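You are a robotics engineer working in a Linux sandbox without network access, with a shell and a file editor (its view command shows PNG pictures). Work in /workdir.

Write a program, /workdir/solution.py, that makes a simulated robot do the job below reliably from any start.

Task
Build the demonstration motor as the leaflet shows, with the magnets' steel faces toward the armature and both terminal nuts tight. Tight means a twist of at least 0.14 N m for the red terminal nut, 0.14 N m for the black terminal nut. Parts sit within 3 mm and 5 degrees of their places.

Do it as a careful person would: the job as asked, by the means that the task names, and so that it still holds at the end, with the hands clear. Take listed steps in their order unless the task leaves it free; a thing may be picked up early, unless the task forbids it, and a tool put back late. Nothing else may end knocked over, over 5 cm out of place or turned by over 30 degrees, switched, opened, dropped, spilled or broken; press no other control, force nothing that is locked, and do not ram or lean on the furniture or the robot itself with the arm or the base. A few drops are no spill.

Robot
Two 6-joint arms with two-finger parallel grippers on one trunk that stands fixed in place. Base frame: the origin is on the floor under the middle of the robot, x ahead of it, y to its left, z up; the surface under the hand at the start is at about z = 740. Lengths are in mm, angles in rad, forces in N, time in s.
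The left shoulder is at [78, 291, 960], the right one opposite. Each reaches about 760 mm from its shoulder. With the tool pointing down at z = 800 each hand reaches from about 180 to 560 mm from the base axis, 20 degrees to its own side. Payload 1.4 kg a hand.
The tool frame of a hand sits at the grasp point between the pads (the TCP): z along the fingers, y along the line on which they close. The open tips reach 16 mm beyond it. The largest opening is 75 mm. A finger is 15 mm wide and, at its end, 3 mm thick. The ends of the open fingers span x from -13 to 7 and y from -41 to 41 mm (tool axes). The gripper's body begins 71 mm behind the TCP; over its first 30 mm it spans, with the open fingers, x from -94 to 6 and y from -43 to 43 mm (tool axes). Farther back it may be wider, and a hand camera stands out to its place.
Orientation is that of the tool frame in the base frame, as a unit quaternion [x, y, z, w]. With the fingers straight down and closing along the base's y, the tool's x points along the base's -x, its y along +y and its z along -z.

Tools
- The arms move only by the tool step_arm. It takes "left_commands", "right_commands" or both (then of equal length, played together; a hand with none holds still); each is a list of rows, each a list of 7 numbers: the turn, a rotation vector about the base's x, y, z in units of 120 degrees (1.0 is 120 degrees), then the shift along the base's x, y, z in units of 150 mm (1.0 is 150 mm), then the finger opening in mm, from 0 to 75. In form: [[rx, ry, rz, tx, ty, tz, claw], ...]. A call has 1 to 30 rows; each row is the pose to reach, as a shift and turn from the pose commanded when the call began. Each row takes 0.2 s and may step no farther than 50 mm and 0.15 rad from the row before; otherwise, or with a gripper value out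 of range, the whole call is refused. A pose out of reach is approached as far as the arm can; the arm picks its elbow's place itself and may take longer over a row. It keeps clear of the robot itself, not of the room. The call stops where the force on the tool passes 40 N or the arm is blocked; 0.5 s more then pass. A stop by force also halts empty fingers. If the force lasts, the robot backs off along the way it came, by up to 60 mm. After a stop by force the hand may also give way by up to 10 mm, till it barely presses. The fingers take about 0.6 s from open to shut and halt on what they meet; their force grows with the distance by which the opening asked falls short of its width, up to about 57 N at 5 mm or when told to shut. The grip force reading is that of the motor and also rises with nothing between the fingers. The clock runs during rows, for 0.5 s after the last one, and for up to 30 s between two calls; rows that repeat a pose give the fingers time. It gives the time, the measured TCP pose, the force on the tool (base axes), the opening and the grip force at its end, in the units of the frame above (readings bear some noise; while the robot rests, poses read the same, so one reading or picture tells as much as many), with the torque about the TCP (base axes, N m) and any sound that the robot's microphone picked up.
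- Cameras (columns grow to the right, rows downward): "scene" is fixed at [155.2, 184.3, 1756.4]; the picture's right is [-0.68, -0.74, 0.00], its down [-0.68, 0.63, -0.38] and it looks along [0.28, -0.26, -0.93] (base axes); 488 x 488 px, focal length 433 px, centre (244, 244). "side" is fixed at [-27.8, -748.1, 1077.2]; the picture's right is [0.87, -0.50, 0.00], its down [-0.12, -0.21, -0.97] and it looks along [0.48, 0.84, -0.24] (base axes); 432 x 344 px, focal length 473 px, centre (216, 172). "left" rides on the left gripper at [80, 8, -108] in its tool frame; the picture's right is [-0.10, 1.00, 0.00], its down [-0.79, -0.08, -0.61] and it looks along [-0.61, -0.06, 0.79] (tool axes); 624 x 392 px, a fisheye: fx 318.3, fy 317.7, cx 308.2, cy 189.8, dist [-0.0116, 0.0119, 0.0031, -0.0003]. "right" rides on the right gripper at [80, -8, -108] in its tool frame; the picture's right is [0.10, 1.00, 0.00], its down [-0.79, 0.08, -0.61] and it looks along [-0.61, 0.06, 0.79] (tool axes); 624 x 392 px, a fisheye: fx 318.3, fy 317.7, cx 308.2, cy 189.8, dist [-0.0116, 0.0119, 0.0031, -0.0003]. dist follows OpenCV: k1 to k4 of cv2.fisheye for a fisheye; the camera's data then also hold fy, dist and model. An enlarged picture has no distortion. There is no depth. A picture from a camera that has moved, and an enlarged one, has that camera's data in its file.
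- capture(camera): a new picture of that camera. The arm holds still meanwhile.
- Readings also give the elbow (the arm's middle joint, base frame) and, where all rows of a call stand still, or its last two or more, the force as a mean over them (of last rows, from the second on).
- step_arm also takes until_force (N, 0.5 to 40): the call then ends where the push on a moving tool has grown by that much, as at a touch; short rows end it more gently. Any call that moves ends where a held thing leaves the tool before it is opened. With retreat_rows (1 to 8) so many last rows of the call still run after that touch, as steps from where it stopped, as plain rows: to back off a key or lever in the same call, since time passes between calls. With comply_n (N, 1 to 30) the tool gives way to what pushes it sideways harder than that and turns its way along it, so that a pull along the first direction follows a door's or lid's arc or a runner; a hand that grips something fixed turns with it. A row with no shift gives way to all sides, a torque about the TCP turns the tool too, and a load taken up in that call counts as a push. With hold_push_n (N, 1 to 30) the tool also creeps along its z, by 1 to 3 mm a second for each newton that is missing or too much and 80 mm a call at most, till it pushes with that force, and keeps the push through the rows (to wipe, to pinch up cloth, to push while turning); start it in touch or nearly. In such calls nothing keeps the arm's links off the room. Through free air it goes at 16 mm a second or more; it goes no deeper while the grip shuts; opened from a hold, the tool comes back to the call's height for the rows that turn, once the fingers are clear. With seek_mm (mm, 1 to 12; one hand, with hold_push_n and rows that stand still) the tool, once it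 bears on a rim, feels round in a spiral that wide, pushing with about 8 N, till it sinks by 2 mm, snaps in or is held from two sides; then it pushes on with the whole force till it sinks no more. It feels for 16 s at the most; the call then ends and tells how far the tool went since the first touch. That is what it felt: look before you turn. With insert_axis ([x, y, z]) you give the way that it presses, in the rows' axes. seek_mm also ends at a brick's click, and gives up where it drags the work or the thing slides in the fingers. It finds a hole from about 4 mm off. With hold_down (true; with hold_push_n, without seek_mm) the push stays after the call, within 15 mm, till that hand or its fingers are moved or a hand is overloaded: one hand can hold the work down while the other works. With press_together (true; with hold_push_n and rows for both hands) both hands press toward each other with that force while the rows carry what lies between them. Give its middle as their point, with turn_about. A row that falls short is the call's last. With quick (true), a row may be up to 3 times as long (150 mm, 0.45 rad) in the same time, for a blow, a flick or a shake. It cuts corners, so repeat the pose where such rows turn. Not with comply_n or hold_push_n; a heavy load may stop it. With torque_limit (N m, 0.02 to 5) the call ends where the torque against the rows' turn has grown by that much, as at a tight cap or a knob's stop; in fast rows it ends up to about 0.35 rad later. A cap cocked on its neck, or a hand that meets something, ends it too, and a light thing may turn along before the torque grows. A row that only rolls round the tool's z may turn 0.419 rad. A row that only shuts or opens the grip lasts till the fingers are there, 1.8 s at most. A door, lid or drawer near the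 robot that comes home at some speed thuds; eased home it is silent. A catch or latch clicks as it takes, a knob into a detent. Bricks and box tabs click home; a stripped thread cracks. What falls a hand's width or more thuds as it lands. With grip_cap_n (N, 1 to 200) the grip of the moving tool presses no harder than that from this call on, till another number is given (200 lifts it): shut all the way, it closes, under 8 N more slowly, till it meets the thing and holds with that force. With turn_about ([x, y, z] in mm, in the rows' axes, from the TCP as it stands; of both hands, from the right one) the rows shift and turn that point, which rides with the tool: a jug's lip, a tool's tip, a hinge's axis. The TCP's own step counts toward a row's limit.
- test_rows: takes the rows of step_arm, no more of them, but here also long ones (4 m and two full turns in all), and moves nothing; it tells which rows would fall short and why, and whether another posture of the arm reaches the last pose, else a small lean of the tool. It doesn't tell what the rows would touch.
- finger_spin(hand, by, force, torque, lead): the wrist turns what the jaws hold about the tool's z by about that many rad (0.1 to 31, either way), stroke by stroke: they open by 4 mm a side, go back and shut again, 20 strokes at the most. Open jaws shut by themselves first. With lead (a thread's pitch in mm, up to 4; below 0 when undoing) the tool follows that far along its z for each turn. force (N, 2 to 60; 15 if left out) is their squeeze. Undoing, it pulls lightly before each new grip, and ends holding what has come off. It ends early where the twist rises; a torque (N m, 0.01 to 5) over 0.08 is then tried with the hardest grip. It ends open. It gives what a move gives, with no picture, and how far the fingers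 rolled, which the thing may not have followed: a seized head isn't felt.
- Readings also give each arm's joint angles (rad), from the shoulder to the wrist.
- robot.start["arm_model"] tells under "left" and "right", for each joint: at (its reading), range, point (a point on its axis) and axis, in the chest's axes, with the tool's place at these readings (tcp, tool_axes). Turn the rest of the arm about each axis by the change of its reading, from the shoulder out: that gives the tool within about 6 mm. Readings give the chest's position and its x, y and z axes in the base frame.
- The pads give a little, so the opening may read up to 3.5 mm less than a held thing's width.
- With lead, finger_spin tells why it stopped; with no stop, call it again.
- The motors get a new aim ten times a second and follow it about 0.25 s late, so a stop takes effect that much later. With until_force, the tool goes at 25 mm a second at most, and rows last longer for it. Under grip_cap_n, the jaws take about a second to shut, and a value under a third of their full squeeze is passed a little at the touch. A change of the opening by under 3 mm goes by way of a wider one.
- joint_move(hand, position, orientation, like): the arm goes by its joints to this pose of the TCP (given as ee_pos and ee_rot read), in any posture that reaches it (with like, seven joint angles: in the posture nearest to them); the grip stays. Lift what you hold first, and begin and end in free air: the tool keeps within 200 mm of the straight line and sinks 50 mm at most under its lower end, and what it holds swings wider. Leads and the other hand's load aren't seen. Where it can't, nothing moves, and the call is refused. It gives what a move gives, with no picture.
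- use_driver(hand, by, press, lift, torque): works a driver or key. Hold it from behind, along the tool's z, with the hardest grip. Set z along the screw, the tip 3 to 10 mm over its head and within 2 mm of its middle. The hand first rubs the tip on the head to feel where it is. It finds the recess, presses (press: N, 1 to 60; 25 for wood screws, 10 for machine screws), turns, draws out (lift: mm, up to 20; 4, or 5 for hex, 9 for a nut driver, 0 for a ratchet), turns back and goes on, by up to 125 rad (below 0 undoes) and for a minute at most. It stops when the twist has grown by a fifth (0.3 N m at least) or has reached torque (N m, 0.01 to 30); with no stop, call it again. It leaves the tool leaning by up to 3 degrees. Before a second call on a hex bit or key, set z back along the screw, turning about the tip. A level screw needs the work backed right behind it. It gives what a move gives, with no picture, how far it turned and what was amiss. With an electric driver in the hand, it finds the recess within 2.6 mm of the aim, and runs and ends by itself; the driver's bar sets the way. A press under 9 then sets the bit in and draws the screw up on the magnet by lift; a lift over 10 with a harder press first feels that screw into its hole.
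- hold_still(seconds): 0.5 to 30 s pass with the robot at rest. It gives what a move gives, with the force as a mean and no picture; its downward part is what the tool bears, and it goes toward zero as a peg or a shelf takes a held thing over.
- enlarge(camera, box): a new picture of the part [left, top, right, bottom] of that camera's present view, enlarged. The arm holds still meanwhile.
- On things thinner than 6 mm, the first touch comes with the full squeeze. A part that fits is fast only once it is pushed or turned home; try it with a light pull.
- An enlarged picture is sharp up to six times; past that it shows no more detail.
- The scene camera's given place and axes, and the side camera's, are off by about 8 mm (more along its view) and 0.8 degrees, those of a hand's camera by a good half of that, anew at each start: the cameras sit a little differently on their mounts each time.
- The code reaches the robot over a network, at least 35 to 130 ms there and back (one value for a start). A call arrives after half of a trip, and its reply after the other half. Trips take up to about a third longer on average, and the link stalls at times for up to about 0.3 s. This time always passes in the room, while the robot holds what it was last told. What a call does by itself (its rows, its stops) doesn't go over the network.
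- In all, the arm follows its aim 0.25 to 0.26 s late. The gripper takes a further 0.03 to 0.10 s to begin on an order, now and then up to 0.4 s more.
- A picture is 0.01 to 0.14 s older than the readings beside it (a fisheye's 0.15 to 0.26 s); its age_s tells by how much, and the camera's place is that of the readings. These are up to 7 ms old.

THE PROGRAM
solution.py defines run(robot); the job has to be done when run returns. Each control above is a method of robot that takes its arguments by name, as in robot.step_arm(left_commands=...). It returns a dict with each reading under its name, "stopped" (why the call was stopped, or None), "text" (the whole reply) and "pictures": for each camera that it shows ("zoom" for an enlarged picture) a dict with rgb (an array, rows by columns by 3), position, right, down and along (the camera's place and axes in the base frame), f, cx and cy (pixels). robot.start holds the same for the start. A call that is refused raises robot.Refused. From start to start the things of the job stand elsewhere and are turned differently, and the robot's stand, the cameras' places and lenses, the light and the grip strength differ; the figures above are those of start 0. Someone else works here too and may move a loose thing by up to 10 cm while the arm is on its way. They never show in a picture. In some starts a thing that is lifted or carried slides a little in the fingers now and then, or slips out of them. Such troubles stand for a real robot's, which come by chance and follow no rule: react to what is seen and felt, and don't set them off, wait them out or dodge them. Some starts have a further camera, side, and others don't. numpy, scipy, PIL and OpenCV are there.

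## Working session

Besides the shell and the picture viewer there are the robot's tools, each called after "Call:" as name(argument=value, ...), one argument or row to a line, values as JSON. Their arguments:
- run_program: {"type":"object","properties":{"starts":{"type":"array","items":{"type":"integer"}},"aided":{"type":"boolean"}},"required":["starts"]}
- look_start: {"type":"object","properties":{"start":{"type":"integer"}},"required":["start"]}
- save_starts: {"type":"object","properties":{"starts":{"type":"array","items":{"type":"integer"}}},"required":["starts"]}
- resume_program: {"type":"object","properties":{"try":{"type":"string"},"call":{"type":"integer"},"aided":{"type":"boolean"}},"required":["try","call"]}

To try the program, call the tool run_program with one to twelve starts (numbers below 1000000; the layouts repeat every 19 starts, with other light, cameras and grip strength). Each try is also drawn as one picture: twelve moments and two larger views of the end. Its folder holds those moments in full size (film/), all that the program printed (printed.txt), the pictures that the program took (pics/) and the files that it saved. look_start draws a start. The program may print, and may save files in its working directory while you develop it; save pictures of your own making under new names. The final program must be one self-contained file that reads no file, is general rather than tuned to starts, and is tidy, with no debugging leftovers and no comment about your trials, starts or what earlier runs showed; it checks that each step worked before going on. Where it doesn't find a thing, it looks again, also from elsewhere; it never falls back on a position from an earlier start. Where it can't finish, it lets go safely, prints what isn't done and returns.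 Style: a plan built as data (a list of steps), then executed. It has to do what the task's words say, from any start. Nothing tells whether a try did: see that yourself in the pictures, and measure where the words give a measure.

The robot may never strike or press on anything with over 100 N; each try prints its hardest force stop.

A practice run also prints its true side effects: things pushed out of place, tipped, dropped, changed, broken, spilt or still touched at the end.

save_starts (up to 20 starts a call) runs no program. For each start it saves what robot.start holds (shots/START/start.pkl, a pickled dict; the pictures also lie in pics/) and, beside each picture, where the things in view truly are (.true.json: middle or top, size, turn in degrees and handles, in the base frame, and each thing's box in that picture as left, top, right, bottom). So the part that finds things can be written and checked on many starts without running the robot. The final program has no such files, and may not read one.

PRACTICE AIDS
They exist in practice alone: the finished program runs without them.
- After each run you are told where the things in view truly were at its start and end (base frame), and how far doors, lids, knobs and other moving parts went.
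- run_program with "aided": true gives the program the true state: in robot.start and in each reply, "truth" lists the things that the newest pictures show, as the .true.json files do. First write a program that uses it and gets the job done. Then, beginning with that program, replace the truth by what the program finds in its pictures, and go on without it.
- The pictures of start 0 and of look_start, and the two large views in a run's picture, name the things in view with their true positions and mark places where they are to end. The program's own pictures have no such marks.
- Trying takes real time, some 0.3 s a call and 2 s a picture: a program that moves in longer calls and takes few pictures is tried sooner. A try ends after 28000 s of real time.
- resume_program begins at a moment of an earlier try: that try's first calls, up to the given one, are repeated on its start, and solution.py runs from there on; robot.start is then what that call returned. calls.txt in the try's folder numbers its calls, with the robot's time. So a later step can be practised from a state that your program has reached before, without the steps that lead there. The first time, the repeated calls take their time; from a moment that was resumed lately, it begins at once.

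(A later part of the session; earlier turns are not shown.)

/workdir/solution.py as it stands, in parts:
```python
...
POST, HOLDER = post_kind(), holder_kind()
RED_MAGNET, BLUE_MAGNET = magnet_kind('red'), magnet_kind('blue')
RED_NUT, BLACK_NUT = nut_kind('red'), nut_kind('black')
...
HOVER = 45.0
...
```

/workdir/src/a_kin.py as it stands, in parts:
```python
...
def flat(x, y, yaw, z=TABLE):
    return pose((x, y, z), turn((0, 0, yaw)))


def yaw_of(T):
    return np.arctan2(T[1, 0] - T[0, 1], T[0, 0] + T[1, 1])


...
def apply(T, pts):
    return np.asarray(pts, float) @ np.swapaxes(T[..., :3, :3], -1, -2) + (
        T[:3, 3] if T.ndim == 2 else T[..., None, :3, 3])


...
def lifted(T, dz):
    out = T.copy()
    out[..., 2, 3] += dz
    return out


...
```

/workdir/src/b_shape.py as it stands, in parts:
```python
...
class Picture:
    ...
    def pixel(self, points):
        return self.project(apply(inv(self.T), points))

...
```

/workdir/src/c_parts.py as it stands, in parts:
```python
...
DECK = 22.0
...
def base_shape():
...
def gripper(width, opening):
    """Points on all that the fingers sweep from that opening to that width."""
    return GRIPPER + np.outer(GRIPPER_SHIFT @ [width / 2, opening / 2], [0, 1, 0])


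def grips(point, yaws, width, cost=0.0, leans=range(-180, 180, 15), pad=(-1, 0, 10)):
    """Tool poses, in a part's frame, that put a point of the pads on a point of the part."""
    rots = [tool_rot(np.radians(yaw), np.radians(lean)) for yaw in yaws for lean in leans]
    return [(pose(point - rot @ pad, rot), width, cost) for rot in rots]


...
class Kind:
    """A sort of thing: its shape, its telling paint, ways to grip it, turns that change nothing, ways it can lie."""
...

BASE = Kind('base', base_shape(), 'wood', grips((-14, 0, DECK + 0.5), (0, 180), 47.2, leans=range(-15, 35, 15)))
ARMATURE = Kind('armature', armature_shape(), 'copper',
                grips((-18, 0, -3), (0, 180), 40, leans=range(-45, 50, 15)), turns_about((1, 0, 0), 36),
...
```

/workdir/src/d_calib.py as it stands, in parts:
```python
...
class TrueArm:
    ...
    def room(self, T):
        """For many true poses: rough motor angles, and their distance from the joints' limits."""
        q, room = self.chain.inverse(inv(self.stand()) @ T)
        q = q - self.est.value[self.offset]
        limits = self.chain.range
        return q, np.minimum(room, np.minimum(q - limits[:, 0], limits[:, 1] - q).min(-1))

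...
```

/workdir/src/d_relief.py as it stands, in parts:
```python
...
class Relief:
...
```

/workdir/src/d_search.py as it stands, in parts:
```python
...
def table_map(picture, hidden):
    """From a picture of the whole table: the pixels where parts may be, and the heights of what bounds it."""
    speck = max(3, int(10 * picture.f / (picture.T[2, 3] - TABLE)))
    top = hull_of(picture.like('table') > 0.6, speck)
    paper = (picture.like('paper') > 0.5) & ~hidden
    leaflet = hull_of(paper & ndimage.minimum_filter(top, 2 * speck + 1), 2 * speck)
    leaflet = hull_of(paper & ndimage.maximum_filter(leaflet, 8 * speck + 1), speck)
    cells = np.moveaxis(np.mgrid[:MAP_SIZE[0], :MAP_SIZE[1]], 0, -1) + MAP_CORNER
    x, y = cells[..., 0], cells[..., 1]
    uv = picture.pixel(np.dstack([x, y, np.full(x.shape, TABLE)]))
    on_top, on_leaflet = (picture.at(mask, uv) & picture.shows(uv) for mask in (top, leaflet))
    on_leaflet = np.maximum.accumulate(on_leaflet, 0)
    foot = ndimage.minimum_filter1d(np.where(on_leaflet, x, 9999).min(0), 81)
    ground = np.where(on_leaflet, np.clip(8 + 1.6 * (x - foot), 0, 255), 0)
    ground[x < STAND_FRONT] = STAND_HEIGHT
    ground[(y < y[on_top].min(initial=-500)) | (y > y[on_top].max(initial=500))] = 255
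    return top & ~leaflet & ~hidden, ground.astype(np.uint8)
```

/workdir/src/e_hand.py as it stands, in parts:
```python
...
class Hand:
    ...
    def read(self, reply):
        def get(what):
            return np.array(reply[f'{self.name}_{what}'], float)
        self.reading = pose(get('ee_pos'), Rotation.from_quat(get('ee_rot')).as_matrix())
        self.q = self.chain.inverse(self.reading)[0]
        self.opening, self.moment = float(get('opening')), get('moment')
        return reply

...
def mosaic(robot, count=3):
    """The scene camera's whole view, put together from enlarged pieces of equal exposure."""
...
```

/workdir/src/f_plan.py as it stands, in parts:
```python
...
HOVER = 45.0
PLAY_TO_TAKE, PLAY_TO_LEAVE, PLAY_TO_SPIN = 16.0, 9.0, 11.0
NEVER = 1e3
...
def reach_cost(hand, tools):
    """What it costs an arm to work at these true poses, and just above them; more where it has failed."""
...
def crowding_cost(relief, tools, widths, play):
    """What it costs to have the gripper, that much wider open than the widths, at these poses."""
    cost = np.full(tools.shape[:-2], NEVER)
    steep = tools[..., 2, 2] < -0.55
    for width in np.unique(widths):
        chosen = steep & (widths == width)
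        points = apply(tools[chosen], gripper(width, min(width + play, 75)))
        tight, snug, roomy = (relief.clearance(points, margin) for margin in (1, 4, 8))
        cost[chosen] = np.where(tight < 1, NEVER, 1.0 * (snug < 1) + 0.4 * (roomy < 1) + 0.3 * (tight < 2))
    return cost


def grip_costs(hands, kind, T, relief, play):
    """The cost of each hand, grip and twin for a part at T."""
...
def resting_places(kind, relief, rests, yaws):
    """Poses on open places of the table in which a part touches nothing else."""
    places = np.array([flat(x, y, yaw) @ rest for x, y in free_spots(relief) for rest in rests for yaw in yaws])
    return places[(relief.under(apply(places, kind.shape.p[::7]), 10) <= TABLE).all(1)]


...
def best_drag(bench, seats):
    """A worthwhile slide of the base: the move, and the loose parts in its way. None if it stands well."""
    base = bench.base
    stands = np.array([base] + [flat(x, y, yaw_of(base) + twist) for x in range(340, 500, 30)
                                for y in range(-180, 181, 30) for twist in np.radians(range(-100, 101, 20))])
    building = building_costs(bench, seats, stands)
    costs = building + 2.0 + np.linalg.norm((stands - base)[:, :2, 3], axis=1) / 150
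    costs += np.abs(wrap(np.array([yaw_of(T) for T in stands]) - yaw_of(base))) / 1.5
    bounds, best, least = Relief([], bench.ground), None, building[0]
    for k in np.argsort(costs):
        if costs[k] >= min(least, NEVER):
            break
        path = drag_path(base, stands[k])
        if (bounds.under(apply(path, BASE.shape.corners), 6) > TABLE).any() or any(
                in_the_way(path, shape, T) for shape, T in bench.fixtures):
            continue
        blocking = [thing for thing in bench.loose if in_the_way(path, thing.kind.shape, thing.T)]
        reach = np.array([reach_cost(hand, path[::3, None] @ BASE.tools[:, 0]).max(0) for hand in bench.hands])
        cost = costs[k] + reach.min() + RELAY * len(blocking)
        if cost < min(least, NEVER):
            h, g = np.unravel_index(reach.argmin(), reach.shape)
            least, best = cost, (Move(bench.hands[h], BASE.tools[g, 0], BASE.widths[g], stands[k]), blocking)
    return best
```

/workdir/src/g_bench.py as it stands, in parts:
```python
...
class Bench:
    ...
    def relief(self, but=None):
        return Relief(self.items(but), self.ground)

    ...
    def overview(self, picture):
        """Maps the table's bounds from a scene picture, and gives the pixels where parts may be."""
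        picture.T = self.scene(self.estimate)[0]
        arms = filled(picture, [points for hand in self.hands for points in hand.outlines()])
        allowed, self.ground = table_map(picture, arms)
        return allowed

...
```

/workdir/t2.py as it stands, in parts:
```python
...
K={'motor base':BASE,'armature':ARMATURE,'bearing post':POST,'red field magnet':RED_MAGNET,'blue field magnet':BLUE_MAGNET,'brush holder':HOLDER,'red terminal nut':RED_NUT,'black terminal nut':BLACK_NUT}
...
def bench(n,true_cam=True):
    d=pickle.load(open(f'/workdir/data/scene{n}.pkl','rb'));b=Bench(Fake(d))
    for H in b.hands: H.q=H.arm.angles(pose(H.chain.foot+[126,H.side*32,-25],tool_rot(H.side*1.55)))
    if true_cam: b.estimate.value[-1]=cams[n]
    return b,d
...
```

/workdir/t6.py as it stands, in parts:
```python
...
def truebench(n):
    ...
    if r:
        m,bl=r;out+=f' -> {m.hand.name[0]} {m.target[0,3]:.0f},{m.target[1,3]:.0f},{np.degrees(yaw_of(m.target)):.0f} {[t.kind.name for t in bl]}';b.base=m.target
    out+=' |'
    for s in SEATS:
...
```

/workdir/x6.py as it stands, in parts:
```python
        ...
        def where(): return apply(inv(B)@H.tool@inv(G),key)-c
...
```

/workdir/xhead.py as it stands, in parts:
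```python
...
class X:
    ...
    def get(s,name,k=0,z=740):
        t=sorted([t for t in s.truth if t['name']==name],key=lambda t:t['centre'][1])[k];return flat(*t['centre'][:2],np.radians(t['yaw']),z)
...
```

View /workdir/pics/m.png

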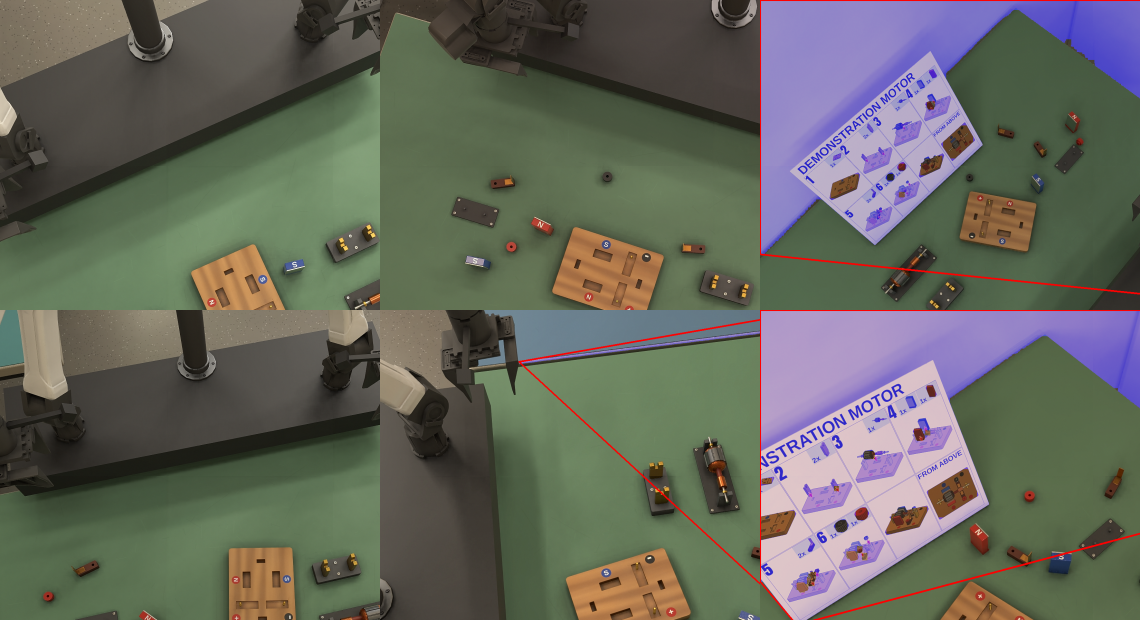

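```bash
cd /workdir && cat > t8.py <<'EOF'
exec(open('/workdir/t2.py').read().split("if __name__")[0])
from scipy.optimize import least_squares
for n,q in ((22,[(275,180),(143,303),(211,64),(37,212)]),(32,[(308,197),(105,301),(264,47),(28,157)]),(31,[(328,189),(127,303),(278,42),(44,165)]),(30,[(344,209),(176,323),(297,73),(90,196)])):
    b,d=bench(n);p=mosaic(b.robot);b.overview(p);q=np.array(q)*1452/620
    def f(v):
        x,y,yaw,w,L,a=v;return (p.pixel(apply(flat(x,y,yaw),[[0,-w/2,0],[0,w/2,0],[L*np.cos(a),-w/2,L*np.sin(a)],[L*np.cos(a),w/2,L*np.sin(a)]]))-q).ravel()
    r=least_squares(f,[700,0,0,420,300,1]);print(n,r.x*[1,1,57.3,1,1,57.3],round(r.cost))
EOF
python3 t8.py
```

```text
22 [702.36 -89.54  -3.43 418.31 303.54  60.66] 2
32 [755.56  69.2    4.02 418.55 303.57  60.88] 0
31 [691.61 -99.67  -1.77 421.26 300.69  59.87] 0
30 [681.16  34.23  -2.49 422.97 300.53  59.44] 0
```

```bash
cd /workdir && python3 - <<'EOF'
p='src/d_search.py';s=open(p).read()
a=s.index("    on_leaflet = np.maximum.accumulate");b=s.index("    ground[x < STAND_FRONT]")
s=s[:a]+"""    foot = np.where(on_leaflet, x, 9999).min(0)
    foot = np.where(foot < foot.min() + 42, ndimage.minimum_filter1d(foot, 41), 9999)
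    ground = np.clip(1.75 * (x - foot + 3), 0, 255)
"""+s[b:]
open(p,'w').write(s)
p='src/c_parts.py';s=open(p).read()
s=s.replace("""BASE = Kind('base', base_shape(), 'wood', grips((-14, 0, DECK + 0.5), (0, 180), 47.2, leans=range(-15, 35, 15)))
""","""def base_kind():
    \"\"\"The base is pinched between its two magnet pockets, or between one of them and its edge.\"\"\"
    ways = []
    for x, y, width, cost in ((-18, 0, 47.2, 0.0), (-22, 55.2, 29.6, 0.4), (-22, -55.2, 29.6, 0.4)):
        ways += grips((x, y, DECK + 0.5), (0, 180), width, cost, range(-15, 35, 15))
    return Kind('base', base_shape(), 'wood', ways)


BASE = base_kind()
""")
open(p,'w').write(s)
p='src/f_plan.py';s=open(p).read()
s=s.replace("PLAY_TO_TAKE, PLAY_TO_LEAVE, PLAY_TO_SPIN = 16.0, 9.0, 11.0","PLAY_TO_TAKE, PLAY_TO_LEAVE, PLAY_TO_SPIN, PLAY_TO_PINCH = 16.0, 9.0, 11.0, 12.0")
s=s.replace("""        reach = np.array([reach_cost(hand, path[::3, None] @ BASE.tools[:, 0]).max(0) for hand in bench.hands])
""","""        tools = path[::3, None] @ BASE.tools[:, 0]
        crowding = crowding_cost(relief, tools, np.broadcast_to(BASE.widths, tools.shape[:2]), PLAY_TO_PINCH)
        reach = np.array([(reach_cost(hand, tools) + crowding).max(0) + BASE.costs for hand in bench.hands])
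""").replace("    bounds, best, least = Relief([], bench.ground), None, building[0]","    bounds, relief, best, least = Relief([], bench.ground), bench.relief(BASE), None, building[0]")
open(p,'w').write(s)
s=open('t6.py').read()
s=s.replace(";b.base=m.target",";b.base=m.target\n        for t in bl: t.T=resting_places(t.kind,b.relief(t),t.kind.rests[:1],[0])[0]")
open('t6.py','w').write(s)
EOF
cat > t9.py <<'EOF'
exec(open('/workdir/dev.py').read())
for G,w in zip(BASE.tools[:,0],BASE.widths):
    P=apply(G,gripper(w,w+12));low=P[P[:,2]<DECK+1];print(w,G[:3,2],'x range',low[:,0].min().round(1),low[:,0].max().round(1),'zmin',low[:,2].min().round(1))
EOF
python3 t9.py | head -16; python3 t6.py 21 27 30 34 35 37 38
```

```text
47.2 [-0.26  0.   -0.97] x range -26.5 -8.9 zmin 16.7
47.2 [ 0.  0. -1.] x range -25.2 -14.0 zmin 16.5
47.2 [ 0.26  0.   -0.97] x range -25.2 -13.4 zmin 14.8
47.2 [ 0.5   0.   -0.87] x range -24.7 -13.0 zmin 13.7
47.2 [ 0.26 -0.   -0.97] x range -27.1 -9.5 zmin 16.7
47.2 [ 0.  0. -1.] x range -22.0 -10.8 zmin 16.5
47.2 [-0.26  0.   -0.97] x range -22.6 -10.8 zmin 14.8
47.2 [-0.5   0.   -0.87] x range -23.0 -11.3 zmin 13.7
29.6 [-0.26  0.   -0.97] x range -30.5 -12.9 zmin 16.7
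29.6 [ 0.  0. -1.] x range -29.2 -18.0 zmin 16.5
29.6 [ 0.26  0.   -0.97] x range -29.2 -17.4 zmin 14.8
29.6 [ 0.5   0.   -0.87] x range -28.7 -17.0 zmin 13.7
29.6 [ 0.26 -0.   -0.97] x range -31.1 -13.5 zmin 16.7
29.6 [ 0.  0. -1.] x range -26.0 -14.8 zmin 16.5
29.6 [-0.26  0.   -0.97] x range -26.6 -14.8 zmin 14.8
29.6 [-0.5   0.   -0.87] x range -27.0 -15.3 zmin 13.7
21 base 514,-84,89 cost 2019.1 t3 -> r 340,0,69 ['brush holder'] | l0.0 l0.0 l0.1 r1.2 r0.4 l0.4 r0.4 r0.4(arc r6 0.4) r0.4(arc l6 0.4) t4
27 base 413,-43,81 cost 2012.1 t2 -> r 340,-30,41 [] | l0.0 l0.0 l0.0 r1.9 r1.2 r1.3 l3.3> r0.4 r0.4(arc r6 0.4) r2.8(arc r6 0.4) t3
30 base 429,23,-62 cost 2016.9 t2 -> l 340,0,38 [] | l0.0 l0.0 l0.0 NONE r0.4 l0.4 l4.7> r0.4 r0.4(arc r6 0.6) r0.4(arc r6 0.4) t4
34 base 542,-58,-132 cost 2027.8 t3 -> r 370,-30,-112 ['blue magnet'] | l0.2 l0.0 l0.0 l0.6 r2.3 l1.4 l1.3 r0.4(arc r6 0.4) r0.4(arc l5 0.6) t4
35 base 499,-24,-98 cost 2020.6 t3 -> r 340,30,-138 ['black nut'] | l0.0 l0.0 l0.0 r1.2 r1.2 r2.2 r2.3 r0.4(arc l6 0.4) r0.4(arc r5 0.6) t3
37 base 542,89,73 cost 2024.8 t3 -> l 340,-30,33 ['brush holder'] | l0.0 l0.0 l0.0 r1.8 r0.6 l1.2 r2.2 r0.4(arc r6 0.4) l0.4(arc r6 0.4) t3
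38 base 561,96,-69 cost 5017.7 t3 -> l 340,30,-69 ['red magnet'] | l0.0 l0.0 l0.0 r0.6 r1.2 r3.7> l0.4 r4.2> l0.4 r2.0(arc l6 0.4) r0.4(arc l6 0.4) t6
```

```bash
cd /workdir && cat > t9.py <<'EOF'
exec(open('/workdir/t6.py').read().rsplit("if __name__",1)[0])
b=truebench(30);t=[t for t in b.loose if t.kind is BLUE_MAGNET][0];print(t.T[:3,3],np.degrees(yaw_of(t.T)))
H=b.hands[1];tools=t.T@t.kind.tools[:,0];rel=b.relief(t)
r0=H.arm.room(tools)[1];r1=H.arm.room(lifted(tools,HOVER))[1];c=crowding_cost(rel,tools,t.kind.widths,16)
for k in np.argsort(-r0)[:12]: print(k,tools[k,:3,2],t.kind.widths[k],r0[k].round(2),r1[k].round(2),c[k],H.arm.room(tools[k])[0])
EOF
python3 t9.py
```

```text
[ 738. -256.  740.] 132.0
186 [ 0.74  0.67 -0.  ] 35.6 0.28 0.33 1000.0 [-0.14  1.46  1.05 -0.94  0.7  -0.  ]
185 [ 0.72  0.65 -0.26] 35.6 0.27 0.29 1000.0 [-0.12  1.31  1.03 -0.39  0.76 -0.29]
42 [ 0.74  0.67 -0.  ] 35.6 0.26 0.32 1000.0 [-0.13  1.48  1.02 -0.93  0.7  -0.  ]
41 [ 0.72  0.65 -0.26] 35.6 0.26 0.28 1000.0 [-0.11  1.33  1.01 -0.38  0.76 -0.28]
138 [ 0.74  0.67 -0.  ] 35.6 0.25 0.31 1000.0 [-0.13  1.48  1.   -0.91  0.71 -0.  ]
137 [ 0.72  0.65 -0.26] 35.6 0.25 0.26 1000.0 [-0.11  1.34  0.98 -0.37  0.77 -0.28]
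184 [ 0.64  0.58 -0.5 ] 35.6 0.1 0.09 1000.0 [-0.08  1.35  0.7   0.22  0.89 -0.49]
187 [0.72 0.65 0.26] 35.6 0.1 0.2 1000.0 [-0.15  1.78  0.69 -1.29  0.73  0.3 ]
40 [ 0.64  0.58 -0.5 ] 35.6 0.08 0.06 1000.0 [-0.08  1.38  0.65  0.24  0.89 -0.48]
43 [0.72 0.65 0.26] 35.6 0.07 0.2 1000.0 [-0.14  1.81  0.63 -1.26  0.74  0.3 ]
139 [0.72 0.65 0.26] 35.6 0.06 0.19 1000.0 [-0.14  1.82  0.6  -1.24  0.74  0.3 ]
136 [ 0.64  0.58 -0.5 ] 35.6 0.05 0.03 1000.0 [-0.07  1.4   0.59  0.27  0.9  -0.48]
```

```bash
cd /workdir && sed -i 's/steep = tools\[..., 2, 2\] < -0.55/steep = tools[..., 2, 2] < -0.45/' src/f_plan.py && python3 t6.py 30 && cat > t9.py <<'EOF'
exec(open('/workdir/t6.py').read().rsplit("if __name__",1)[0])
b=truebench(30);rel=Relief([])
far=[]
for n in range(20,39):
    d=pickle.load(open(f'/workdir/data/scene{n}.pkl','rb'))
    far+=[(round(np.hypot(t['centre'][0]-78,abs(t['centre'][1])-291)),int(t['centre'][0]),int(t['centre'][1])) for t in d['truth'] if K.get(t['name']) in (HOLDER,*NUTS,*MAGNETS)]
print(sorted(far)[-12:])
for kind in (RED_MAGNET,HOLDER,RED_NUT):
    print(kind.name,[(x,int(np.sum([grip_costs(b.hands,kind,flat(x,-280,np.radians(a)),rel,16).min()>=NEVER for a in range(0,360,10)]))) for x in range(620,800,20)])
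EOF
python3 t9.py
```

```text
30 base 429,23,-62 cost 2016.9 t3 -> l 340,0,38 [] | l0.0 l0.0 l0.0 r8.3> r0.4 r0.4 l0.4 l4.7> r0.4 r0.4(arc r6 0.6) r0.4(arc r6 0.4) t4
[(588, 661, -370), (589, 666, -318), (591, 597, 9), (595, 673, -308), (605, 674, -393), (609, 625, 23), (620, 639, 28), (623, 636, 15), (625, 687, -149), (625, 702, -331), (628, 706, -267), (661, 738, -256)]
red magnet [(620, 0), (640, 0), (660, 0), (680, 0), (700, 0), (720, 0), (740, 4), (760, 14), (780, 26)]
brush holder [(620, 0), (640, 0), (660, 0), (680, 0), (700, 5), (720, 15), (740, 33), (760, 36), (780, 36)]
red nut [(620, 0), (640, 0), (660, 0), (680, 0), (700, 0), (720, 0), (740, 36), (760, 36), (780, 36)]
```

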